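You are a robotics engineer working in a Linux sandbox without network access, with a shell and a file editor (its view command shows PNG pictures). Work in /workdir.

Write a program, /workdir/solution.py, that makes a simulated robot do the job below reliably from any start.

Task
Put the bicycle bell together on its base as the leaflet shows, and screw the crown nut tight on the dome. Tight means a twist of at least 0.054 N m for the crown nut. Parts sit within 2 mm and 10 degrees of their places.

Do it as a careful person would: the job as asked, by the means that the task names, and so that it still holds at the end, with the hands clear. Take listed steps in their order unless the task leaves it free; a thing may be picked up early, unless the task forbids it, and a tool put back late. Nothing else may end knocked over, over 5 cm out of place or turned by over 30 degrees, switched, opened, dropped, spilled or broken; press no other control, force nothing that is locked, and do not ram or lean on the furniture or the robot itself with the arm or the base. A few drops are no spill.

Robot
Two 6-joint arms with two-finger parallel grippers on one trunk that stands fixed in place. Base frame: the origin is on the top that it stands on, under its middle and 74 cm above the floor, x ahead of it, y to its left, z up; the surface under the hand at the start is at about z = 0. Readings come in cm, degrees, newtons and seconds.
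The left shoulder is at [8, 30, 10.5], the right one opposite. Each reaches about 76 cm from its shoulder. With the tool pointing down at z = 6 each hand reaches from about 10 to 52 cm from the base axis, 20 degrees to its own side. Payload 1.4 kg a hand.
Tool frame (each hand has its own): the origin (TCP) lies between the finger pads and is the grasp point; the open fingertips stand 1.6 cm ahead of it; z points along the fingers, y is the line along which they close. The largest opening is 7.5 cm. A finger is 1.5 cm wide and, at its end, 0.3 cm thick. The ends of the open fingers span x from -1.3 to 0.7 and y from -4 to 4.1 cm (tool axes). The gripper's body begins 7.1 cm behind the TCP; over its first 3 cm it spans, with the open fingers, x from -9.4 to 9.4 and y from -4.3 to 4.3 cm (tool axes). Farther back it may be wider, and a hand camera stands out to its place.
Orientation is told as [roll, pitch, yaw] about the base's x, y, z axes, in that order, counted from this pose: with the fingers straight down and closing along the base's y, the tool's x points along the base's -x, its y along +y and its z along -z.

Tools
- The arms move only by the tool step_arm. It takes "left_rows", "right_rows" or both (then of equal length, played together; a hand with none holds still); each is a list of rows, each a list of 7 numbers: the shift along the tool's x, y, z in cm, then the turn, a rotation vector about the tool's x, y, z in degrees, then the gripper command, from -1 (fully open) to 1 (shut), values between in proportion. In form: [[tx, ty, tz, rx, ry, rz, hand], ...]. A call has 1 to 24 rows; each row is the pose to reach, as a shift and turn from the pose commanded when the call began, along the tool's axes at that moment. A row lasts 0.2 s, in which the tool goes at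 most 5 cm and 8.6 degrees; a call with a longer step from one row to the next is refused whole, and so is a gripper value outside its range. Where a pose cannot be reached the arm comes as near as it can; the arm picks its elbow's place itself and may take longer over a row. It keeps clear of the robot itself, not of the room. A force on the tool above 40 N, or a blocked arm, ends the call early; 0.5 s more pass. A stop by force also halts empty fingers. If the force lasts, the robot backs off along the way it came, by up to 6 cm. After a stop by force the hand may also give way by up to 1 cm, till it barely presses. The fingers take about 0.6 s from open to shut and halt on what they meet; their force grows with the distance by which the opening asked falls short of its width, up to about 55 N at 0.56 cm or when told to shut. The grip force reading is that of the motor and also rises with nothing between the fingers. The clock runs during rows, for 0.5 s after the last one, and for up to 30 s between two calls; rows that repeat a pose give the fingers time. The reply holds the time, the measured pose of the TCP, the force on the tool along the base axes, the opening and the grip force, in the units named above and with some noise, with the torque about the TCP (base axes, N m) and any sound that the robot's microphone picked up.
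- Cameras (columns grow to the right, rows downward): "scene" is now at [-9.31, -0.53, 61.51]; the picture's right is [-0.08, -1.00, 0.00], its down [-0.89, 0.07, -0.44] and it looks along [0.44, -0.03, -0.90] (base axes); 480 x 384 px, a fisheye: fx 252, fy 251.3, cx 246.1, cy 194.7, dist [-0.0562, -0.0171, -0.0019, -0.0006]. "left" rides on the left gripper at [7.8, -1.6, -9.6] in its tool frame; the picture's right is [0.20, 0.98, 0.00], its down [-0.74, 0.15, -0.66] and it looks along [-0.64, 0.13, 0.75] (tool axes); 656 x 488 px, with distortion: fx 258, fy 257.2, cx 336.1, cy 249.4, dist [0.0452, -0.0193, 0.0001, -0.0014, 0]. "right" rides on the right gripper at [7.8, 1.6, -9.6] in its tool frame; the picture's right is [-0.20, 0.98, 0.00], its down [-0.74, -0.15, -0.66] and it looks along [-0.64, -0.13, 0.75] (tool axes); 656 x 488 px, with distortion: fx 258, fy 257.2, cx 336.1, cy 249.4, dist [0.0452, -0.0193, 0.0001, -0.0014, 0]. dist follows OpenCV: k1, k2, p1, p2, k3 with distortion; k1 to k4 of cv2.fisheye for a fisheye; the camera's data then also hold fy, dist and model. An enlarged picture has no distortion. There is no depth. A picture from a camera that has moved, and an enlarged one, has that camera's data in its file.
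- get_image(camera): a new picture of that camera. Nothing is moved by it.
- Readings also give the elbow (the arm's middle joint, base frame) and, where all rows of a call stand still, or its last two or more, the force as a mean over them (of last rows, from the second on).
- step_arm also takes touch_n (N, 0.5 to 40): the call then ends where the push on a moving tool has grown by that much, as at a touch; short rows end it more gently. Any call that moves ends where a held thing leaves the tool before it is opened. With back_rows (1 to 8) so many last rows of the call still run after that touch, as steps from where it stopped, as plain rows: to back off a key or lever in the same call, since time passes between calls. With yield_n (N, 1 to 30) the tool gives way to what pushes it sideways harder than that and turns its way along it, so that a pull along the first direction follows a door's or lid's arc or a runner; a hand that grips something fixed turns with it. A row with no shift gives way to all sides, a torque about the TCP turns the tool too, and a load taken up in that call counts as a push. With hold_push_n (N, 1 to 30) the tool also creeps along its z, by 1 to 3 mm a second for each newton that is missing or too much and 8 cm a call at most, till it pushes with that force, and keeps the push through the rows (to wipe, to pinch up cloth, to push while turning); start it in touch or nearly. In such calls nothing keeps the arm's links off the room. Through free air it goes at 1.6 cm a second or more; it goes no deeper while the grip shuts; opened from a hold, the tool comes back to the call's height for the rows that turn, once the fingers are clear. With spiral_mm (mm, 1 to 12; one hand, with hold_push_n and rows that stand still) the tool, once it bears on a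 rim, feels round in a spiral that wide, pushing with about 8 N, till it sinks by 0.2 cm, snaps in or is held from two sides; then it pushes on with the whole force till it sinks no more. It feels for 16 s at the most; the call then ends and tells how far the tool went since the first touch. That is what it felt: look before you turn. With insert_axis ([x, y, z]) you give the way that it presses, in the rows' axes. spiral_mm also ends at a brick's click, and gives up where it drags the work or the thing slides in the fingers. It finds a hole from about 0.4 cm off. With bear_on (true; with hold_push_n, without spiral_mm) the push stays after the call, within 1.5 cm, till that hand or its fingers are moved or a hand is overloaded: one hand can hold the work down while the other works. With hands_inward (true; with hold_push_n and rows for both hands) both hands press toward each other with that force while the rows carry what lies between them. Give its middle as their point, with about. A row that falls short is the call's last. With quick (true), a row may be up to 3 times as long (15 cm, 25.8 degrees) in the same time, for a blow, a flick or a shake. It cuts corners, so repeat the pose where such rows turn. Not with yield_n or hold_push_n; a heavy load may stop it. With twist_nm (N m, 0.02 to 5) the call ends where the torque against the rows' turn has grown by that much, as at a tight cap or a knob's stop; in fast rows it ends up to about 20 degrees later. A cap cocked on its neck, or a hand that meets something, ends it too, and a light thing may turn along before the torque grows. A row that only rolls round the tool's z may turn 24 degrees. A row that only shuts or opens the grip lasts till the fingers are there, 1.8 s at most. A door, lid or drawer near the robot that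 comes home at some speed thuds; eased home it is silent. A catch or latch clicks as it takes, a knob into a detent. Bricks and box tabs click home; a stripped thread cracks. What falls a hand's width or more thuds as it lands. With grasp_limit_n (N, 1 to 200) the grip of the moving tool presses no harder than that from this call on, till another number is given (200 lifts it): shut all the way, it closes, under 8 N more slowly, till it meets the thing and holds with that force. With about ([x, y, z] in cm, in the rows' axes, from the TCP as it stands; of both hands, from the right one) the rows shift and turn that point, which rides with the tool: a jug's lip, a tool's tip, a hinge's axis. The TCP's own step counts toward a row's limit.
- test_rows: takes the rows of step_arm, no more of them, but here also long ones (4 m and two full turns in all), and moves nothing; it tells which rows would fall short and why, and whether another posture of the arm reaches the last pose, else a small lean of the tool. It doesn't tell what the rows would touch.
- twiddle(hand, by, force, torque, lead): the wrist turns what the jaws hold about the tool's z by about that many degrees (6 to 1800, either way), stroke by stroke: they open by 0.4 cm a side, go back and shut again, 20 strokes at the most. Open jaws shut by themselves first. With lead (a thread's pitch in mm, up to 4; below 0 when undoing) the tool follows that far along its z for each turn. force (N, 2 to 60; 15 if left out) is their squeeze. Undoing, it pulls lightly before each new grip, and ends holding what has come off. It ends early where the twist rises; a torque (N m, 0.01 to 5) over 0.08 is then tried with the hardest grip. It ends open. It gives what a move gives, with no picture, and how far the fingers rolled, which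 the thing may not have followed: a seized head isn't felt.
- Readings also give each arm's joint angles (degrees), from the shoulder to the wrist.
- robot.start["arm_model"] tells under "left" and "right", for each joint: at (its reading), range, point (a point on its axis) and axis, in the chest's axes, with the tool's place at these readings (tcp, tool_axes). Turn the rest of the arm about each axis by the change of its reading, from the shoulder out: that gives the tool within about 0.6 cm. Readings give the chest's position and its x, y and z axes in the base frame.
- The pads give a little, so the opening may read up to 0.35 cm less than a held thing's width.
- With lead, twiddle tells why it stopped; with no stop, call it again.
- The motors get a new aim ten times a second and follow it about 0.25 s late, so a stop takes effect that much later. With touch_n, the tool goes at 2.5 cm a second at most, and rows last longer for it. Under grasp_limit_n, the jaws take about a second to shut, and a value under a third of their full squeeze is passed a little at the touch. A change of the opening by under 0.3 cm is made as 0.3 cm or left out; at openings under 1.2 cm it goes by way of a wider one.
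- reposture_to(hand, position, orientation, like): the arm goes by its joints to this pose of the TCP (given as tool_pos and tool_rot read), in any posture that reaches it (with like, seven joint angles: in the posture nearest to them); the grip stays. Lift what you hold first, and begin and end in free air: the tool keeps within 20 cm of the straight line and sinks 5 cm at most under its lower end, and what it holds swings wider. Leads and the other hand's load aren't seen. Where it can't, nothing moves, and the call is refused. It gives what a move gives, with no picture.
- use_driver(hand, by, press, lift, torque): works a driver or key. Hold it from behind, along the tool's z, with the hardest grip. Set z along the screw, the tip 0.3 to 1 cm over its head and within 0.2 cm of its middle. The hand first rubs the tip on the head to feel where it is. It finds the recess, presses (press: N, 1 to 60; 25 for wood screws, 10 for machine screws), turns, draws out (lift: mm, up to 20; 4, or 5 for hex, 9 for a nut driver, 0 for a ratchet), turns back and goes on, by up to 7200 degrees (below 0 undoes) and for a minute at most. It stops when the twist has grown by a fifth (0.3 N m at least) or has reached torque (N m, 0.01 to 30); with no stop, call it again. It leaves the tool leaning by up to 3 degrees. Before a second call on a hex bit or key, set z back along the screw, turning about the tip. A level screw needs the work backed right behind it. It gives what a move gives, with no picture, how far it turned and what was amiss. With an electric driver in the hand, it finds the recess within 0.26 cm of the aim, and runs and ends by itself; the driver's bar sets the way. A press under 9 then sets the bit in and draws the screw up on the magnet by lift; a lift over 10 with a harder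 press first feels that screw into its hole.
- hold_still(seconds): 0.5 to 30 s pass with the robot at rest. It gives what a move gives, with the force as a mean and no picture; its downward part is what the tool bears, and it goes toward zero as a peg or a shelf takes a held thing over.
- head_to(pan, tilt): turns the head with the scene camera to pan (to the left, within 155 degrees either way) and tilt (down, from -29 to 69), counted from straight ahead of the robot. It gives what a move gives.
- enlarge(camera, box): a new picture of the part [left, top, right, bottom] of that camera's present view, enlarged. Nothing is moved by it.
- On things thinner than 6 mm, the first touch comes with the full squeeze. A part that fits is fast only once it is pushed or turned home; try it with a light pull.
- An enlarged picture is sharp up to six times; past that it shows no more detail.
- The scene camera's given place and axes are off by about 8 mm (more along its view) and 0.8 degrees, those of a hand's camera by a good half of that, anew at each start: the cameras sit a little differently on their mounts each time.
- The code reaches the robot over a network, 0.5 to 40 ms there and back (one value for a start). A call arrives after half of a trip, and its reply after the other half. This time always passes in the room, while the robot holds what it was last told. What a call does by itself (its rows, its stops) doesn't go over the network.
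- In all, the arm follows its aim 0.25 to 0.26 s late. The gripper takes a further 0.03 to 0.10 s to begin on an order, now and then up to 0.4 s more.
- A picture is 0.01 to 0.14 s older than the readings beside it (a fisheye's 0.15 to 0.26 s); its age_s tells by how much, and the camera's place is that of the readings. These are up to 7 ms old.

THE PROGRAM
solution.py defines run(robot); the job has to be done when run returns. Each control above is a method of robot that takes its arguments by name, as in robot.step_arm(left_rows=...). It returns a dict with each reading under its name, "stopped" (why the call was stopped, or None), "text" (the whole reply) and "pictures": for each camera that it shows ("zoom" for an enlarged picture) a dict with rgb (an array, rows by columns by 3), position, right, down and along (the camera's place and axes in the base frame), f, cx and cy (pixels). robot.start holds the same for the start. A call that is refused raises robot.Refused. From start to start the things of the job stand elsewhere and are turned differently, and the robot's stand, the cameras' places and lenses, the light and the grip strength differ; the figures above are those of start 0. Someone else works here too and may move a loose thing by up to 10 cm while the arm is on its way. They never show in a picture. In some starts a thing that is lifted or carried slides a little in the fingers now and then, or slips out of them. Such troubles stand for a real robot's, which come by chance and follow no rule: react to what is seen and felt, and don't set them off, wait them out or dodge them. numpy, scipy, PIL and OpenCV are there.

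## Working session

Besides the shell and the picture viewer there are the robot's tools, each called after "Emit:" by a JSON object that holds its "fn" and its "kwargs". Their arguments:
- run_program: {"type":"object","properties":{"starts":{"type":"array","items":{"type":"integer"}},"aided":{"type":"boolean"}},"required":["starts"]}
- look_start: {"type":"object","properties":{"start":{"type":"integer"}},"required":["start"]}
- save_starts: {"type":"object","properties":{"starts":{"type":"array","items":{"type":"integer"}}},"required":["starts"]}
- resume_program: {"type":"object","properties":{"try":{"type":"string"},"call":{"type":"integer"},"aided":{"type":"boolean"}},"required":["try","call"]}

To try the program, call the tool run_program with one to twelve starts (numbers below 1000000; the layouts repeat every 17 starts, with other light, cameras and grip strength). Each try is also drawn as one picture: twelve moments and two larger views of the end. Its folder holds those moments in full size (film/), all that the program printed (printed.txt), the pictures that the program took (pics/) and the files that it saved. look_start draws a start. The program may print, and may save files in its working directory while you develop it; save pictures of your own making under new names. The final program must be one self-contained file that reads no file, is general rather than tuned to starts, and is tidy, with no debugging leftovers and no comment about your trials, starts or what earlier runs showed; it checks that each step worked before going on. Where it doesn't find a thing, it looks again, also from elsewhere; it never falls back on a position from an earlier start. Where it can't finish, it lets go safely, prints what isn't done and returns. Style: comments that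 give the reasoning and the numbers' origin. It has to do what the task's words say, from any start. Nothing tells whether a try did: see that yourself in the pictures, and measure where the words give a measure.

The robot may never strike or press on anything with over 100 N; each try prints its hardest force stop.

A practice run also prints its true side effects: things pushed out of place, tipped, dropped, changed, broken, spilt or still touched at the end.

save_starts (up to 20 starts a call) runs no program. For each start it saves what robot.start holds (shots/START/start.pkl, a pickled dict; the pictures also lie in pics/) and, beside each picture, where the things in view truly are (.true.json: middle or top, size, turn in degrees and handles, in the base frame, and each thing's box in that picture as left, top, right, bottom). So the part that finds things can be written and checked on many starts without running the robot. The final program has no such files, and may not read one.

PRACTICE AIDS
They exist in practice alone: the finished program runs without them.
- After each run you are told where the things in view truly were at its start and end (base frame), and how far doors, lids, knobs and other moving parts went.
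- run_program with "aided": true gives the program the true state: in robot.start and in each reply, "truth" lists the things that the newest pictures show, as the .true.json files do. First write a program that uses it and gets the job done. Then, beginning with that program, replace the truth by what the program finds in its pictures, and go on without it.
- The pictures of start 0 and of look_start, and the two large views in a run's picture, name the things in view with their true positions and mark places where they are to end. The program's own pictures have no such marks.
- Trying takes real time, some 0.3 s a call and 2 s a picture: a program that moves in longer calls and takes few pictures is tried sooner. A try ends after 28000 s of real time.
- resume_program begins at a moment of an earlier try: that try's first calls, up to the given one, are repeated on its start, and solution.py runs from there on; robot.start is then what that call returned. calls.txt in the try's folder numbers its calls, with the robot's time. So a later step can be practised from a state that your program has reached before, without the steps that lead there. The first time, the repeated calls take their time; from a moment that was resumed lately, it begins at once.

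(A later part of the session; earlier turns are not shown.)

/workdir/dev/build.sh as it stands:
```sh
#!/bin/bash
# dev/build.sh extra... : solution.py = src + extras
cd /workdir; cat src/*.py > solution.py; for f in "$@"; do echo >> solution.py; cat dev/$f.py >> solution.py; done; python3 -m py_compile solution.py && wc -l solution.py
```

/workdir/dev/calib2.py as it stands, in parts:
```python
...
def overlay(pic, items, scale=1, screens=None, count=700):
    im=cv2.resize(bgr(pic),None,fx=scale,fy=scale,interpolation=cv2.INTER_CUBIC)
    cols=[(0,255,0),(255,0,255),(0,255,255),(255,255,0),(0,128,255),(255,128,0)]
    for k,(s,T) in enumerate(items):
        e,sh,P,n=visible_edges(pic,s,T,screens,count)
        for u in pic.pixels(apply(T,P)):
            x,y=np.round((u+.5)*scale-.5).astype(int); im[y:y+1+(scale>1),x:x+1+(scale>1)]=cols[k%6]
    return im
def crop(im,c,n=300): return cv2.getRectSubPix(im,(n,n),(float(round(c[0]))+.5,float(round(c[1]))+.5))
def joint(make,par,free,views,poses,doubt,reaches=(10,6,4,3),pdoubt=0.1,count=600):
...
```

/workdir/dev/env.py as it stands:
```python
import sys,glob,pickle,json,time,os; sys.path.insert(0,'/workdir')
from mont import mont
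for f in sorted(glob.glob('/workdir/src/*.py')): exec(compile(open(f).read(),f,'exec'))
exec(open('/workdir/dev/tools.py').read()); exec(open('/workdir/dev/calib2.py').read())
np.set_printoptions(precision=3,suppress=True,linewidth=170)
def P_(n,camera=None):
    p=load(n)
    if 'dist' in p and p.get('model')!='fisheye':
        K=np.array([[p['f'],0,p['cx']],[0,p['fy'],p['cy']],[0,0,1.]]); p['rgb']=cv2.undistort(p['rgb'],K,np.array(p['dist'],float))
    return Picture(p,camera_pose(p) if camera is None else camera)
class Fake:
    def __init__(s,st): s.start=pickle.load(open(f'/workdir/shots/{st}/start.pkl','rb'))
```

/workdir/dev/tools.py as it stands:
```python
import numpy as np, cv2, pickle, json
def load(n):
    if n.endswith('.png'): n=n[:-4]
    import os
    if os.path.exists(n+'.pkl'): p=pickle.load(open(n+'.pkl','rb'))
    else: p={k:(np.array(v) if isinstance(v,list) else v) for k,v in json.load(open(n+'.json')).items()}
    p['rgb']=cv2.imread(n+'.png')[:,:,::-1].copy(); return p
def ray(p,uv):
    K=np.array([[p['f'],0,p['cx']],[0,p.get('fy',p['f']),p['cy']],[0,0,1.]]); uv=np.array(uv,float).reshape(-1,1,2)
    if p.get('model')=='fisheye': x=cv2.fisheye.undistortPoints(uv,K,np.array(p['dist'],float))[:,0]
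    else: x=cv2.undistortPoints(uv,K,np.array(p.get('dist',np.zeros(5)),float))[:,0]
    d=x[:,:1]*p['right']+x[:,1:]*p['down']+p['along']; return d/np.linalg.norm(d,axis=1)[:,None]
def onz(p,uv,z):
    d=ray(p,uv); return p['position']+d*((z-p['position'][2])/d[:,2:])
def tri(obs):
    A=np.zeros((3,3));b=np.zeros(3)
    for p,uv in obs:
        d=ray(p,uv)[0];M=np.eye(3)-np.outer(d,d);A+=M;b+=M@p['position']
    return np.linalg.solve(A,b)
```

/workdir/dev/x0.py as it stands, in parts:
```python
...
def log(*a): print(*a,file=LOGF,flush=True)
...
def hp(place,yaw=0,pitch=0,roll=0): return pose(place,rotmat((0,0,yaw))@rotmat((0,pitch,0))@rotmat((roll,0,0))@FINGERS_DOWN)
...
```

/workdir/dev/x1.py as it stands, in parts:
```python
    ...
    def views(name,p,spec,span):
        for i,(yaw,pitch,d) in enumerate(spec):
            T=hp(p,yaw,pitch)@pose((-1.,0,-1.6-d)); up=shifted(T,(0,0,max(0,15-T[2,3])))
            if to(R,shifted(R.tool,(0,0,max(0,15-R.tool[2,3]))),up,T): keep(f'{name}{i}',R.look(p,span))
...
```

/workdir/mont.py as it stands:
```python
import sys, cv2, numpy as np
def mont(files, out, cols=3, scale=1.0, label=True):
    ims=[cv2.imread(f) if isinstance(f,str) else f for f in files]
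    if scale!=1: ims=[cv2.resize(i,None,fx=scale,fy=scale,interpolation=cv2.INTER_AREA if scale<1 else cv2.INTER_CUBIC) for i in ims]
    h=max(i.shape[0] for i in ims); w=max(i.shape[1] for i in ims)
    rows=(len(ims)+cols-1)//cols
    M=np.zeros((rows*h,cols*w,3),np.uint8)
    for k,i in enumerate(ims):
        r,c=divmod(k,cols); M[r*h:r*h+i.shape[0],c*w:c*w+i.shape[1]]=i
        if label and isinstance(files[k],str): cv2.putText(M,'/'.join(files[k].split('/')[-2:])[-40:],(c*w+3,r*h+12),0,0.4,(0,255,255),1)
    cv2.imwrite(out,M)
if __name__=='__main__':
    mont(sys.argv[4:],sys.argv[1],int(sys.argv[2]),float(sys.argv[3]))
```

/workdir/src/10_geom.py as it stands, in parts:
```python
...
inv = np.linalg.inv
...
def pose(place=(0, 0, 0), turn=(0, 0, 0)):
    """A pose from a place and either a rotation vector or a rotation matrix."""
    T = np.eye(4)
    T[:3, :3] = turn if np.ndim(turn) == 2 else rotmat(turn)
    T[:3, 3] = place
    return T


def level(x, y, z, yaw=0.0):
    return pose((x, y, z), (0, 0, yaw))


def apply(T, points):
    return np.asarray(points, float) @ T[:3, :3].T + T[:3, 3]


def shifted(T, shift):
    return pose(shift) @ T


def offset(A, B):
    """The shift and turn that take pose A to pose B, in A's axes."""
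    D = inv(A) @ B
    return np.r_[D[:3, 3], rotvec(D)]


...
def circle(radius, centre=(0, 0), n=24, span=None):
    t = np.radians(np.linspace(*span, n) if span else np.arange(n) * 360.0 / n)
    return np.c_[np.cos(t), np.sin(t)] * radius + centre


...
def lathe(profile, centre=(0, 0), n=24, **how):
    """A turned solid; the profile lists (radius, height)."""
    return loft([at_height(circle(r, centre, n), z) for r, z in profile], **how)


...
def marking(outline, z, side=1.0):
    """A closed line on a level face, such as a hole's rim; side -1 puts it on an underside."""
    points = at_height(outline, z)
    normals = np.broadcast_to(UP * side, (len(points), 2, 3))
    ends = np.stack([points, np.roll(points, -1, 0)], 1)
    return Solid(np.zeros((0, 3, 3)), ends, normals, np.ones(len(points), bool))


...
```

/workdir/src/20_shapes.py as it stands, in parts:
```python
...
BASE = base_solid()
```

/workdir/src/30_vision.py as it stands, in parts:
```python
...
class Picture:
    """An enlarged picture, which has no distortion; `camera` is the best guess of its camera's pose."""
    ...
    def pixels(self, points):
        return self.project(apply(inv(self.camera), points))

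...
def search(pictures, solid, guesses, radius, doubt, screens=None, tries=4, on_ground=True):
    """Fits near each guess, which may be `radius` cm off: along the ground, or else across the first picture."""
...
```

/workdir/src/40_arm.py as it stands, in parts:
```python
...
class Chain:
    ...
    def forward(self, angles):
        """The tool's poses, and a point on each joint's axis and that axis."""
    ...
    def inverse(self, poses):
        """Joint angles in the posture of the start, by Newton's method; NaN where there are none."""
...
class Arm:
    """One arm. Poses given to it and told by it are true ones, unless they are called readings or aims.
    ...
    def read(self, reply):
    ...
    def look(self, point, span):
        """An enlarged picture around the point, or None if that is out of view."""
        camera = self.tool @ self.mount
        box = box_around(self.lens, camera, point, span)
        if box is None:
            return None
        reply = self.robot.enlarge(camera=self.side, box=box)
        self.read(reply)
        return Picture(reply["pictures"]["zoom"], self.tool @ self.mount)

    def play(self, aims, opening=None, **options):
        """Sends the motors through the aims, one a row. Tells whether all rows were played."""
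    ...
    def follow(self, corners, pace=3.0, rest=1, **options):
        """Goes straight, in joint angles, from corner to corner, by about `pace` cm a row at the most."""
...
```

Emit:
{"fn": "run_program", "kwargs": {"starts": [0], "aided": true}}

```text
start 0: the program crashed; ended at 2 s after 2 calls; force stops 0; side effects: none; picture: runs/008_start0/film.png
truly, at the start (base frame, cm): thumb lever middle [38.7, 11.5, 2.2], turned -90.0 degrees; rotor arm middle [22.1, -1.4, 1.0], turned -146.0 degrees; bell dome middle [34.1, -20.1, 1.7], turned -92.0 degrees; crown nut middle [42.3, -5.4, 1.4], turned 138.0 degrees; bell leaflet middle [57.9, 7.7, 13.3], turned -85.0 degrees; bell base middle [33.0, -2.0, 5.7], turned -90.0 degrees; bell board middle [33.0, -2.0, 1.0], turned -90.0 degrees
truly, at the end (base frame, cm): thumb lever middle [38.7, 11.5, 2.2], turned -90.0 degrees; rotor arm middle [22.1, -1.4, 1.0], turned -146.0 degrees; bell dome middle [34.1, -20.1, 1.7], turned -92.0 degrees; crown nut middle [42.3, -5.4, 1.4], turned 138.0 degrees; bell leaflet middle [57.9, 7.7, 13.3], turned -85.0 degrees; bell base middle [33.0, -2.0, 5.7], turned -90.0 degrees; bell board middle [33.0, -2.0, 1.0], turned -90.0 degrees
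Traceback (most recent call last):
  File "solution.py", line 697, in run
    cal_fingers(R); cal_fingers(L); calibrate(L,W); to(L,homeL); calibrate(R,W)
    ~~~~~~~~~~~^^^
  File "solution.py", line 674, in cal_fingers
    A.play([A.aim]*4,4.9); pic=A.look(apply(A.tool,(0,0,0.6)),3.6); T=A.tool; c=pic.camera[:3,3]
                               ~~~~~~^^^^^^^^^^^^^^^^^^^^^^^^^^^^^
  File "solution.py", line 636, in look
    self.read(reply)
    ~~~~~~~~~^^^^^^^
  File "solution.py", line 589, in read
    turn = Rotation.from_euler("xyz", reply[self.side + "_tool_rot"], degrees=True).as_matrix()
                                      ~~~~~^^^^^^^^^^^^^^^^^^^^^^^^^
KeyError: 'right_tool_rot'
```

```bash
cd /workdir && python3 - <<'EOF'
s=open('src/40_arm.py').read()
s=s.replace('''        reply = self.robot.enlarge(camera=self.side, box=box)
        self.read(reply)
        return Picture(reply["pictures"]["zoom"], self.tool @ self.mount)
''','''        return Picture(self.robot.enlarge(camera=self.side, box=box)["pictures"]["zoom"], camera)
''')
open('src/40_arm.py','w').write(s)
EOF
dev/build.sh x0 x1
```

```text
719 solution.py
```

Emit:
{"fn": "run_program", "kwargs": {"starts": [0], "aided": true}}

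```text
start 0: the program ran to its end; ended at 174 s after 122 calls; force stops 14, the hardest at 46 N; side effects: none; picture: runs/009_start0/film.png
truly, at the start (base frame, cm): thumb lever middle [38.7, 11.5, 2.2], turned -90.0 degrees; rotor arm middle [22.1, -1.4, 1.0], turned -146.0 degrees; bell dome middle [34.1, -20.1, 1.7], turned -92.0 degrees; crown nut middle [42.3, -5.4, 1.4], turned 138.0 degrees; bell leaflet middle [57.9, 7.7, 13.3], turned -85.0 degrees; bell base middle [33.0, -2.0, 5.7], turned -90.0 degrees; bell board middle [33.0, -2.0, 1.0], turned -90.0 degrees
truly, at the end (base frame, cm): thumb lever middle [38.8, 11.6, 2.2], turned -90.0 degrees; lever spring middle [31.5, -11.2, 1.2], turned -36.0 degrees; rotor arm middle [22.1, -1.4, 1.0], turned -146.0 degrees; bell dome middle [34.2, -20.0, 1.6], turned -93.0 degrees; crown nut middle [42.4, -5.3, 1.4], turned 138.0 degrees; bell base middle [33.3, -1.7, 5.7], turned -90.0 degrees; bell board middle [33.1, -1.9, 1.0], turned -90.0 degrees; bell leaflet middle [57.9, 7.7, 13.3], turned -85.0 degrees
```

```bash
cd /workdir && cat $(ls -d runs/* | tail -1)/log.txt | awk '!/^base/ || NR<14'
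```

```text
fingers right 0.8507374492201394 [-0.79  0.07  0.66 -0.06 -0.15  0.02]
fingers left 0.8706435998611589 [-0.06  0.3   0.04 -0.08 -0.25 -0.29]
base left 0.82 [ 0.49 -0.1   0.07  0.59 -1.99 -1.36]
base left 0.8 [-0.03 -0.09  0.23 -0.24 -0.21 -0.55]
base left 0.79 [-0.08 -0.1  -0.04  0.13  0.29  0.17]
base left 0.82 [-0.14 -0.06  0.04  0.21  0.12 -0.12]
base right 0.8 [ 0.33  0.18  0.03  1.03  0.06 -1.93]
base right 0.79 [-0.13  0.1   0.08  0.15  0.26  0.32]
base right 0.74 [-0.07 -0.    0.02 -0.17  0.24 -0.13]
base right 0.8 [-0.11  0.08  0.01 -0.12  0.18  0.04]
base right 0.76 [-0.06  0.06  0.06  0.12  0.17  0.09]
mode0 true err [ 0.08 -0.09 -0.04 -0.2   0.12  0.01] read-aim [ 0.03 -0.04  0.02] q [-0.13  0.26 -0.4   0.39 -0.16 -0.23] F [0.3 1.1 0.4]
base right 0.77 [-0.02 -0.01  0.01  0.07  0.11  0.03]
mode0 true err [-0.04  0.05  0.15 -0.13  0.06  0.02] read-aim [ 0.03 -0.06  0.12] q [-0.12  0.14 -0.45  0.47 -0.07 -0.16] F [1.  0.6 0.6]
mode0 true err [-0.02 -0.07 -0.18 -0.25  0.17  0.04] read-aim [-0.   -0.11 -0.05] q [-0.08  0.03  0.08  0.11  0.06 -0.12] F [ 1.1 -0.1  0.2]
mode0 true err [ 0.01  0.01  0.13 -0.08  0.    0.02] read-aim [ 0.04 -0.1   0.03] q [-0.12  0.02 -0.1   0.2   0.02 -0.18] F [ 0.8 -0.6  1.5]
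mode0 true err [-0.02 -0.04 -0.06 -0.17  0.09  0.02] read-aim [-0.   -0.15  0.01] q [-0.17 -0.12  0.15  0.1  -0.05 -0.2 ] F [0.2 0.  0.7]
mode1 true err [ 0.01 -0.14 -0.03 -0.21  0.16  0.03] read-aim [ 0.02 -0.13 -0.02] q [-0.12  0.06 -0.04  0.22  0.06 -0.16] F [ 1.4  0.4 -0.6]
mode1 true err [ 0.02  0.01 -0.01 -0.21  0.15 -0.01] read-aim [ 0.04 -0.13 -0.03] q [-0.17  0.1  -0.08  0.22  0.01 -0.21] F [ 0.2  0.5 -0.6]
mode1 true err [-0.05  0.04 -0.02 -0.23  0.15  0.01] read-aim [-0.05 -0.07 -0.06] q [-0.01  0.05  0.07  0.13  0.02 -0.03] F [1.  2.2 0.1]
mode1 true err [-0.06  0.04  0.04 -0.21  0.16  0.02] read-aim [-0.05 -0.06  0.  ] q [ 0.    0.07 -0.1   0.28  0.03 -0.03] F [1.9 0.5 0.1]
mode1 true err [-0.01 -0.04  0.02 -0.22  0.16  0.01] read-aim [-0.1  -0.06  0.01] q [ 0.05 -0.    0.    0.26  0.02  0.01] F [-0.5 -0.3 -0.1]
mode2 true err [-0.11 -0.12  0.01 -0.25  0.15  0.01] read-aim [-0.11 -0.13  0.01] q [ 0.   -0.14  0.18  0.22  0.03 -0.02] F [ 0.8  0.  -1.4]
mode2 true err [ 0.03  0.03 -0.08 -0.22  0.17  0.05] read-aim [-0.1  -0.06 -0.08] q [ 0.07  0.02  0.17  0.08  0.04 -0.05] F [0.3 0.9 0.4]
mode2 true err [ 0.05  0.06  0.04 -0.17  0.1   0.01] read-aim [-0.03 -0.06 -0.01] q [-0.04  0.04 -0.01  0.17 -0.04 -0.02] F [0.5 0.4 0.7]
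mode2 true err [-0.01 -0.06 -0.01 -0.19  0.12  0.01] read-aim [-0.03 -0.1  -0.04] q [-0.03  0.05  0.03  0.18  0.07 -0.04] F [ 0.7  0.8 -0.1]
mode2 true err [ 0.02  0.02  0.02 -0.24  0.15  0.03] read-aim [-0.04 -0.05  0.  ] q [ 0.02  0.09 -0.13  0.26  0.04 -0.1 ] F [-0.1  0.9 -0.7]
mode3 true err [-0.1   0.06 -0.02 -0.2   0.14  0.05] read-aim [-0.06  0.03 -0.02] q [ 0.08  0.15 -0.17  0.21 -0.02  0.11] F [0.  1.4 0.7]
mode3 true err [-0.05 -0.07 -0.03 -0.23  0.17  0.03] read-aim [-0.06 -0.11 -0.03] q [-0.03 -0.01  0.09  0.22  0.08  0.13] F [1.4 1.1 0.9]
mode3 true err [ 0.06 -0.05  0.11 -0.1  -0.01  0.01] read-aim [-0.06 -0.07  0.05] q [ 0.01 -0.07  0.01  0.21  0.04  0.03] F [-0.5  0.   0.4]
mode3 true err [ 0.02 -0.06 -0.04 -0.17  0.1  -0.02] read-aim [-0.12 -0.07  0.03] q [ 0.05 -0.15  0.17  0.14 -0.01 -0.02] F [ 1.   1.1 -0.1]
mode3 true err [ 0.09  0.01  0.08 -0.09  0.01 -0.02] read-aim [ 0.01 -0.12  0.09] q [-0.1  -0.05 -0.13  0.29  0.08 -0.09] F [ 0.1  0.3 -0.2]
touch 0.5 tip above board 3.2835824083267746 F [-1.5 -1.8  4. ] tilt 2.876831834980333
touch 0.4 tip above board 3.207358933508129 F [-1.3 -2.1  8.9] tilt 3.221036163076853
touch 0.3 tip above board 3.1733607264851025 F [-1.6 -1.1  8.6] tilt 3.585791556931802
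touch 0.2 tip above board 3.190038582710606 F [-1.4 -2.5 11.6] tilt 3.651802893396867
touch 0.1 tip above board 3.1581939075273158 F [-1.8 -1.9 10.2] tilt 3.7901425544322116
touch 0.0 tip above board 3.13702062296692 F [-2.4 -2.8 11.1] tilt 3.878680748880347
touch -0.1 tip above board 3.1027721998401483 F [-2.2 -2.3 12.1] tilt 4.29395664265923
touch -0.2 tip above board 3.049468987862523 F [-0.8 -2.  13.9] tilt 4.519058166589272
touch -0.3 tip above board 3.0475021470679926 F [-3.8 -3.5 15.2] tilt 4.248999619261817
touch -0.4 tip above board 3.036249941854962 F [-3.  -3.2 15.5] tilt 4.387660006413868
touch -0.5 tip above board 3.0362067989527177 F [-2.3 -3.2 16. ] tilt 4.388288860693704
touch -0.6 tip above board 2.993833565316606 F [-3.  -2.2 14.4] tilt 4.663995965601977
touch -0.7 tip above board 2.9706513934632697 F [-3.  -3.4 14.1] tilt 5.080407489001362
UNREACH [ 33.8  -22.36  -3.54]
UNREACH [ 3.25 -8.7  17.61]
```

```bash
cd /workdir && ls runs/009_start0/*.png | tr '\n' ' ' && python3 mont.py pics/m.png 5 0.5 runs/009_start0/{rotor,dome,nut}*.png
```

```text
runs/009_start0/dome0.png runs/009_start0/dome1.png runs/009_start0/dome2.png runs/009_start0/dome3.png runs/009_start0/film.png runs/009_start0/nut0.png runs/009_start0/nut2.png runs/009_start0/rotor0.png runs/009_start0/rotor1.png runs/009_start0/rotor2.png runs/009_start0/touch.png 
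```

View /workdir/pics/m.png

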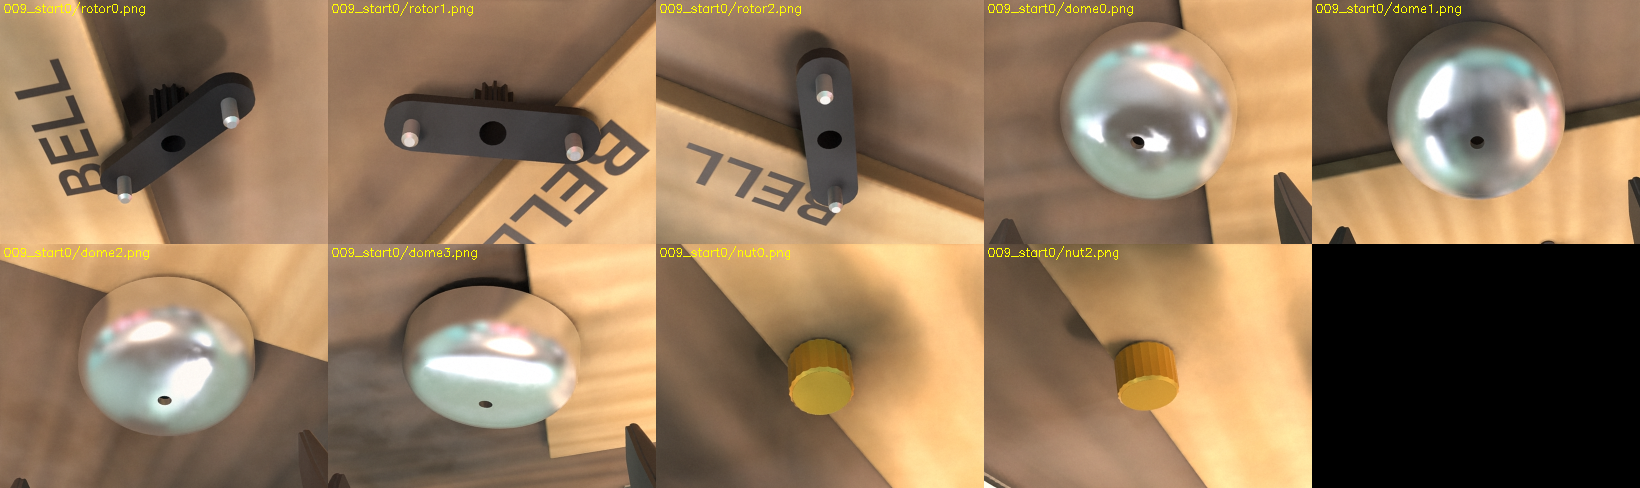

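```bash
cd /workdir && cat > dev/c_dome.py <<'EOF'
exec(open('/workdir/dev/env.py').read())
def dome(p):
    t=np.radians(np.linspace(0,86,14)); e=p['e']
    prof=[(p['R'],0)]+list(zip(p['R']*np.cos(t)**e,p['hs']+(p['H']-p['hs'])*np.sin(t)**p['e2']))
    return lathe(prof,n=48)+marking(circle(p['hr']),p['H']+.002)
def nut(p):
    return lathe([(p['R']-p['c0'],0),(p['R'],p['c0']),(p['R'],p['H']-p['c']),(p['R']-p['c'],p['H'])],n=32)
out=[]
par=dict(R=2.9,H=2.2,hs=.8,e=1.,e2=1.,hr=.22); S=dome(par); views=[];poses=[]
T0=pose((34.1,-20.0,.55),(12,0,0))
for n in [f'runs/009_start0/dome{i}' for i in range(4)]+['runs/004_start0/Rdome0']:
    pic=P_(n); f=search([pic],S,[T0],1.5,(.5,.5,.5,2,2,.1),tries=3)[0]; print(f.support,offset(T0,f.T)); views.append((pic,len(poses),None)); poses.append(f.T)
for it in range(3): par=joint(dome,par,['hs','e','e2','hr','H'],views,poses,(.3,.3,.3,1.5,1.5,.1),pdoubt=.2)
for T in poses: print(offset(T0,T))
out+=[crop(overlay(v[0],[(dome(par),T)]),v[0].pixels(apply(T,(0,0,1))),440) for v,T in zip(views[:4],poses)]
par=dict(R=.7,H=1.,c=.08,c0=.03); S=nut(par); views=[];poses=[]; T0=level(42.4,-5.3,.9)
for n in [f'runs/009_start0/nut{i}' for i in (0,2)]:
    pic=P_(n); f=search([pic],S,[T0],1,(.3,.3,.2,.5,.5,.1),tries=3)[0]; print(f.support,offset(T0,f.T)); views.append((pic,len(poses),None)); poses.append(f.T)
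for it in range(2): par=joint(nut,par,['R','c','c0'],views,poses,(.3,.3,.2,.3,.3,.1),pdoubt=.05)
out+=[cv2.resize(crop(overlay(v[0],[(nut(par),T)],count=200),v[0].pixels(apply(T,(0,0,.5))),220),None,fx=2,fy=2) for v,T in zip(views,poses)]
mont(out,'pics/m.png',3)
EOF
python3 dev/c_dome.py
```

```text
0.724929545399098 [-0.009  0.004  0.305 -3.024  1.033 -0.001]
0.7979749977761783 [ 0.026  0.134  0.372  1.795 -0.518 -0.001]
0.8015396061997574 [ 0.093 -0.065  0.394 -3.252 -0.793 -0.001]
0.7368426865784671 [ 0.036  0.057  0.495 -0.822 -2.096  0.005]
0.7587757406477051 [ 0.763  0.16  -0.593 -1.2   -0.725 -0.001]
hs=0.814(0.025), e=0.703(0.021), e2=0.895(0.033), hr=0.220(0.002), H=2.130(0.004)
support [0.71 0.81 0.87 0.86 0.77]
hs=0.877(0.022), e=0.602(0.020), e2=1.033(0.041), hr=0.221(0.002), H=2.136(0.004)
support [0.71 0.81 0.89 0.87 0.77]
hs=0.880(0.020), e=0.604(0.016), e2=1.031(0.034), hr=0.221(0.002), H=2.137(0.004)
support [0.72 0.81 0.89 0.87 0.77]
[-0.013 -0.007  0.204 -2.609  2.962 -0.05 ]
[ 0.025  0.131  0.279 -0.515 -0.098  0.005]
[ 0.101 -0.088  0.275 -1.345 -0.248 -0.011]
[ 0.136  0.027  0.338 -0.58  -0.636 -0.003]
[ 0.763  0.162 -0.689  0.336  0.905 -0.003]
0.6978970612538516 [ 0.043  0.124  0.055  0.515 -0.351  0.001]
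0.7679742997701421 [ 0.106  0.189  0.039  0.298 -0.504  0.003]
R=0.714(0.006), c=0.063(0.001), c0=0.046(0.008)
support [0.79 0.85]
R=0.721(0.006), c=0.064(0.001), c0=0.038(0.008)
support [0.79 0.86]
```

View /workdir/pics/m.png

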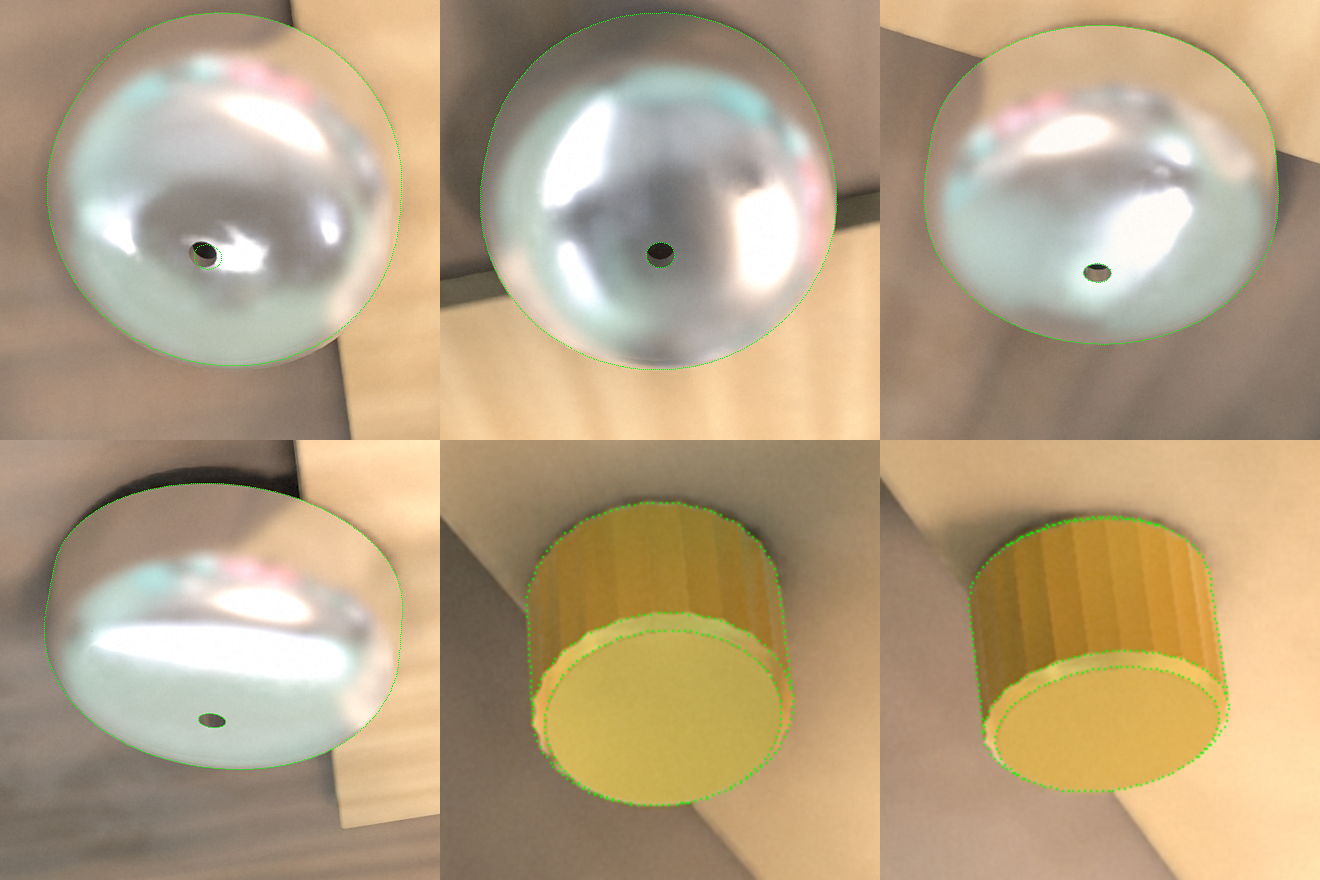

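```bash
cd /workdir && cat > dev/x2.py <<'EOF'
def run(robot):
    R=Arm(robot,'right'); rng=np.random.default_rng(0); res={}
    def err(goal): return R.reading[:3,3]-goal[:3,3]
    for trial in range(8):
      for mode in 'ABCD':
        goal=hp((30+rng.uniform(-3,3),-22+rng.uniform(-3,3),9),rng.uniform(-30,60),-5)
        R.follow(R.chain.inverse([shifted(goal,(0,0,1.5)),goal]),pace=2); E=[err(goal)]; bias=np.zeros(3)
        for k in range(4):
            bias-=E[-1]*(1 if mode=='A' else .6); aim=shifted(goal,bias)
            if mode in 'AD': R.play([aim]*2)
            if mode=='B': R.play([shifted(aim,(0,0,.6))]*2+[aim]*2)
            if mode=='C':
                q=R.chain.inverse(aim)[0]; d=np.array([.5,.4,.6,.8,.8,.8]); R.play(list(R.chain.forward(np.array([q+d*a for a in (1,-.7,.45,-.25,0,0)]))[0]))
            E.append(err(goal))
        p=R.reading[:3,3].copy(); D=[]
        for dz in (.25,.25,.25):
            R.play([shifted(R.aim,(0,0,-dz))]*2); D.append(R.reading[:3,3]-p)
        res.setdefault(mode,[]).append(np.r_[E,D])
    pickle.dump(res,open('res.pkl','wb'))
    for m,v in res.items():
        v=np.array(v); log(m,'xy rms',np.sqrt((v[:,:,:2]**2).sum(2).mean(0))*10,'z rms',np.sqrt((v[:,:5,2]**2).mean(0))*10,'dz',v[:,5:,2].mean(0)*10,v[:,5:,2].std(0)*10,'dxy',v[:,5:,:2].mean(0).ravel()*10)
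EOF
dev/build.sh x0 x2
```

```text
712 solution.py
```

Emit:
{"fn": "run_program", "kwargs": {"starts": [0,4,9], "aided": true}}

```text
start 0: the program ran to its end; ended at 340 s after 256 calls; force stops 0; side effects: none; picture: runs/010_start0/film.png
truly, at the start (base frame, cm): thumb lever middle [38.7, 11.5, 2.2], turned -90.0 degrees; rotor arm middle [22.1, -1.4, 1.0], turned -146.0 degrees; bell dome middle [34.1, -20.1, 1.7], turned -92.0 degrees; crown nut middle [42.3, -5.4, 1.4], turned 138.0 degrees; bell leaflet middle [57.9, 7.7, 13.3], turned -85.0 degrees; bell base middle [33.0, -2.0, 5.7], turned -90.0 degrees; bell board middle [33.0, -2.0, 1.0], turned -90.0 degrees
truly, at the end (base frame, cm): thumb lever middle [38.7, 11.5, 2.2], turned -90.0 degrees; lever spring middle [31.4, -11.3, 1.2], turned -36.0 degrees; rotor arm middle [22.1, -1.4, 1.0], turned -146.0 degrees; striker ring middle [26.8, -10.5, 1.9], turned -90.0 degrees; striker ring middle [26.8, -15.5, 1.9], turned -90.0 degrees; bell dome middle [34.2, -26.6, 1.1], turned -101.0 degrees; crown nut middle [42.3, -5.4, 1.4], turned 138.0 degrees; bell base middle [33.0, -2.0, 5.7], turned -90.0 degrees; bell board middle [33.0, -2.0, 1.0], turned -90.0 degrees; bell leaflet middle [57.9, 7.7, 13.3], turned -85.0 degrees

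start 4: the program ran to its end; ended at 338 s after 256 calls; force stops 0; side effects: none; picture: runs/010_start4/film.png
truly, at the start (base frame, cm): thumb lever middle [38.7, 11.5, 2.2], turned -90.0 degrees; lever spring middle [41.7, 17.0, 0.3], turned -139.0 degrees; rotor arm middle [17.6, -3.7, 1.0], turned 156.0 degrees; bell dome middle [41.3, -0.4, 2.0], turned 96.0 degrees; crown nut middle [40.9, -14.5, 1.4], turned 45.0 degrees; bell leaflet middle [59.0, -8.7, 13.3], turned -92.0 degrees; bell base middle [33.0, -2.0, 5.6], turned -90.0 degrees; bell board middle [33.0, -2.0, 1.0], turned -90.0 degrees
truly, at the end (base frame, cm): thumb lever middle [38.7, 11.5, 2.2], turned -90.0 degrees; lever spring middle [41.7, 17.0, 0.3], turned -139.0 degrees; rotor arm middle [17.6, -3.7, 1.0], turned 156.0 degrees; striker ring middle [26.8, -10.5, 1.9], turned -90.0 degrees; striker ring middle [26.8, -15.5, 1.9], turned -90.0 degrees; bell dome middle [41.3, -0.4, 2.0], turned 96.0 degrees; crown nut middle [40.9, -14.5, 1.4], turned 45.0 degrees; bell base middle [33.0, -2.0, 5.6], turned -90.0 degrees; bell board middle [33.0, -2.0, 1.0], turned -90.0 degrees; bell leaflet middle [59.0, -8.7, 13.3], turned -92.0 degrees

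start 9: the program ran to its end; ended at 344 s after 256 calls; force stops 0; side effects: none; picture: runs/010_start9/film.png
truly, at the start (base frame, cm): thumb lever middle [33.7, 6.5, 2.2], turned -90.0 degrees; lever spring middle [38.8, 7.7, 0.3], turned 74.0 degrees; rotor arm middle [20.7, -10.2, 1.9], turned -64.0 degrees; bell dome middle [29.2, -17.8, 2.0], turned 12.0 degrees; crown nut middle [36.3, -29.8, 0.5], turned -20.0 degrees; bell leaflet middle [52.8, -11.4, 13.3], turned -87.0 degrees; bell base middle [28.0, -7.0, 5.7], turned -90.0 degrees; bell board middle [28.0, -7.0, 1.0], turned -90.0 degrees; inner tube box middle [39.0, 70.0, -4.8], turned -97.0 degrees
truly, at the end (base frame, cm): thumb lever middle [33.7, 6.5, 2.2], turned -90.0 degrees; lever spring middle [38.8, 7.7, 0.3], turned 74.0 degrees; rotor arm middle [20.7, -10.2, 1.9], turned -64.0 degrees; striker ring middle [21.8, -15.5, 1.9], turned -90.0 degrees; striker ring middle [21.8, -20.5, 1.9], turned -90.0 degrees; bell dome middle [29.2, -17.8, 2.0], turned 12.0 degrees; crown nut middle [36.3, -29.8, 0.5], turned -20.0 degrees; bell base middle [28.0, -7.0, 5.7], turned -90.0 degrees; bell board middle [28.0, -7.0, 1.0], turned -90.0 degrees; bell leaflet middle [52.8, -11.4, 13.3], turned -87.0 degrees; inner tube box middle [39.0, 70.0, -4.8], turned -97.0 degrees
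```

```bash
cd /workdir && cat runs/010_*/log.txt
```

```text
A xy rms [1.1  0.69 0.54 0.4  0.43 0.59 0.9  0.82] z rms [0.7  0.53 0.36 0.26 0.24] dz [-2.08 -4.83 -7.26] [0.56 0.7  0.72] dxy [-0.24 -0.21 -0.26 -0.27 -0.15 -0.41]
B xy rms [0.88 0.72 0.64 0.73 0.68 0.61 0.8  0.9 ] z rms [0.63 0.35 0.49 0.33 0.33] dz [-2.78 -5.05 -7.51] [0.5  0.64 0.42] dxy [-0.25 -0.15 -0.18 -0.1  -0.05 -0.06]
C xy rms [1.02 0.87 0.69 0.83 0.78 0.5  0.88 0.64] z rms [0.91 0.72 0.64 0.43 0.64] dz [-2.36 -4.99 -7.26] [0.44 0.63 0.66] dxy [-0.19 -0.11 -0.25 -0.04 -0.11 -0.09]
D xy rms [1.12 0.69 0.6  0.43 0.36 0.56 0.65 0.79] z rms [0.72 0.78 0.55 0.6  0.44] dz [-2.   -4.26 -6.67] [0.41 0.6  0.66] dxy [-0.32 -0.01 -0.35  0.07 -0.48  0.11]
A xy rms [0.84 0.6  0.43 0.47 0.68 0.77 0.78 0.56] z rms [0.59 0.41 0.38 0.23 0.17] dz [-2.06 -4.65 -7.05] [0.35 0.44 0.3 ] dxy [-0.24  0.02 -0.36 -0.18 -0.07  0.05]
B xy rms [0.8  0.66 0.77 0.83 0.97 0.78 0.92 0.93] z rms [0.92 0.41 0.8  0.64 0.56] dz [-2.47 -4.8  -7.35] [0.32 0.55 0.52] dxy [ 0.   -0.01  0.13 -0.11 -0.07 -0.24]
C xy rms [1.05 0.81 0.86 1.11 1.01 0.61 0.87 0.83] z rms [1.04 0.78 0.54 0.54 0.33] dz [-2.17 -4.42 -6.89] [0.57 0.64 0.45] dxy [-0.29 -0.06 -0.5  -0.16 -0.43 -0.06]
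D xy rms [0.82 0.56 0.54 0.61 0.59 0.56 0.78 0.59] z rms [0.77 0.44 0.36 0.49 0.52] dz [-2.04 -4.64 -7.04] [0.37 0.62 0.64] dxy [ 0.08  0.11 -0.1   0.06  0.1  -0.06]
A xy rms [0.97 0.53 0.51 0.48 0.56 0.61 0.54 0.73] z rms [0.55 0.59 0.58 0.29 0.28] dz [-1.8  -4.41 -6.84] [0.56 0.58 0.66] dxy [-0.19  0.13 -0.35  0.04 -0.28  0.21]
B xy rms [0.82 0.61 0.46 0.68 0.35 0.36 0.52 0.66] z rms [0.4  0.39 0.39 0.29 0.25] dz [-2.59 -5.   -7.68] [0.44 0.39 0.49] dxy [-0.14 -0.1  -0.25 -0.11 -0.24 -0.06]
C xy rms [1.11 0.94 0.76 0.62 0.63 0.7  0.8  0.56] z rms [0.49 0.65 0.4  0.4  0.24] dz [-2.08 -4.68 -6.95] [0.24 0.3  0.26] dxy [-0.29 -0.05 -0.4  -0.02 -0.04 -0.24]
D xy rms [1.3  0.67 0.54 0.49 0.39 0.74 0.84 0.97] z rms [0.2  0.63 0.54 0.35 0.4 ] dz [-1.91 -4.35 -6.79] [0.32 0.27 0.54] dxy [-0.4   0.06 -0.3  -0.1  -0.3   0.08]
```

```bash
cd /workdir && cat > dev/c_pegs.py <<'EOF'
exec(open('/workdir/dev/env.py').read())
W=level(33,-2,7.2); out=[]
for n in ['runs/004_start0/Lfull0','runs/004_start0/Lfull3','runs/004_start0/Rfull2','runs/005_start0/Bfull2','runs/005_start0/Bfull6','runs/003_start0/full1']:
    pic=P_(n); f=search([pic],BASE,[W@level(0,0,dz,a) for a in(-4,0,4) for dz in (-1,0,1)],3,(2,2,2,6,6,6))[0]; print(n,round(f.support,2),offset(W,f.T))
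    if f.support<.45: continue
    pic.camera=W@inv(f.T)@pic.camera
    res=18; X,Y=np.meshgrid(np.arange(-12*res,12*res)/res,np.arange(-18*res,18*res)/res)
    im=pic.read(pic.pixels(apply(W,np.stack([X,Y,X*0-6.3],-1)))); im=(np.clip(im/np.percentile(im,99),0,1)**.7*255).astype(np.uint8)[:,:,::-1].copy()
    for x in range(-10,11,2):
        for y in range(-16,17,2): cv2.circle(im,((x+12)*res,(y+18)*res),2 if x*y==0 else 1,(0,255,0),-1)
    out.append(im)
mont(out[:4],'pics/m.png',4)
EOF
python3 dev/c_pegs.py
```

```text
runs/004_start0/Lfull0 0.93 [-0.335  0.324 -0.75   0.934 -1.462 -1.895]
runs/004_start0/Lfull3 0.65 [-0.163  1.802 -0.486  1.701 -0.135 -0.772]
runs/004_start0/Rfull2 0.52 [ 0.495  0.808 -0.804 -0.222 -0.151 -1.984]
runs/005_start0/Bfull2 0.81 [ 0.917  0.69   0.134  1.815  0.437 -1.56 ]
runs/005_start0/Bfull6 0.84 [ 0.552 -0.314 -0.181  0.669 -1.918 -0.578]
runs/003_start0/full1 0.74 [ 0.398  0.805 -0.667  0.732 -0.213 -1.826]
```

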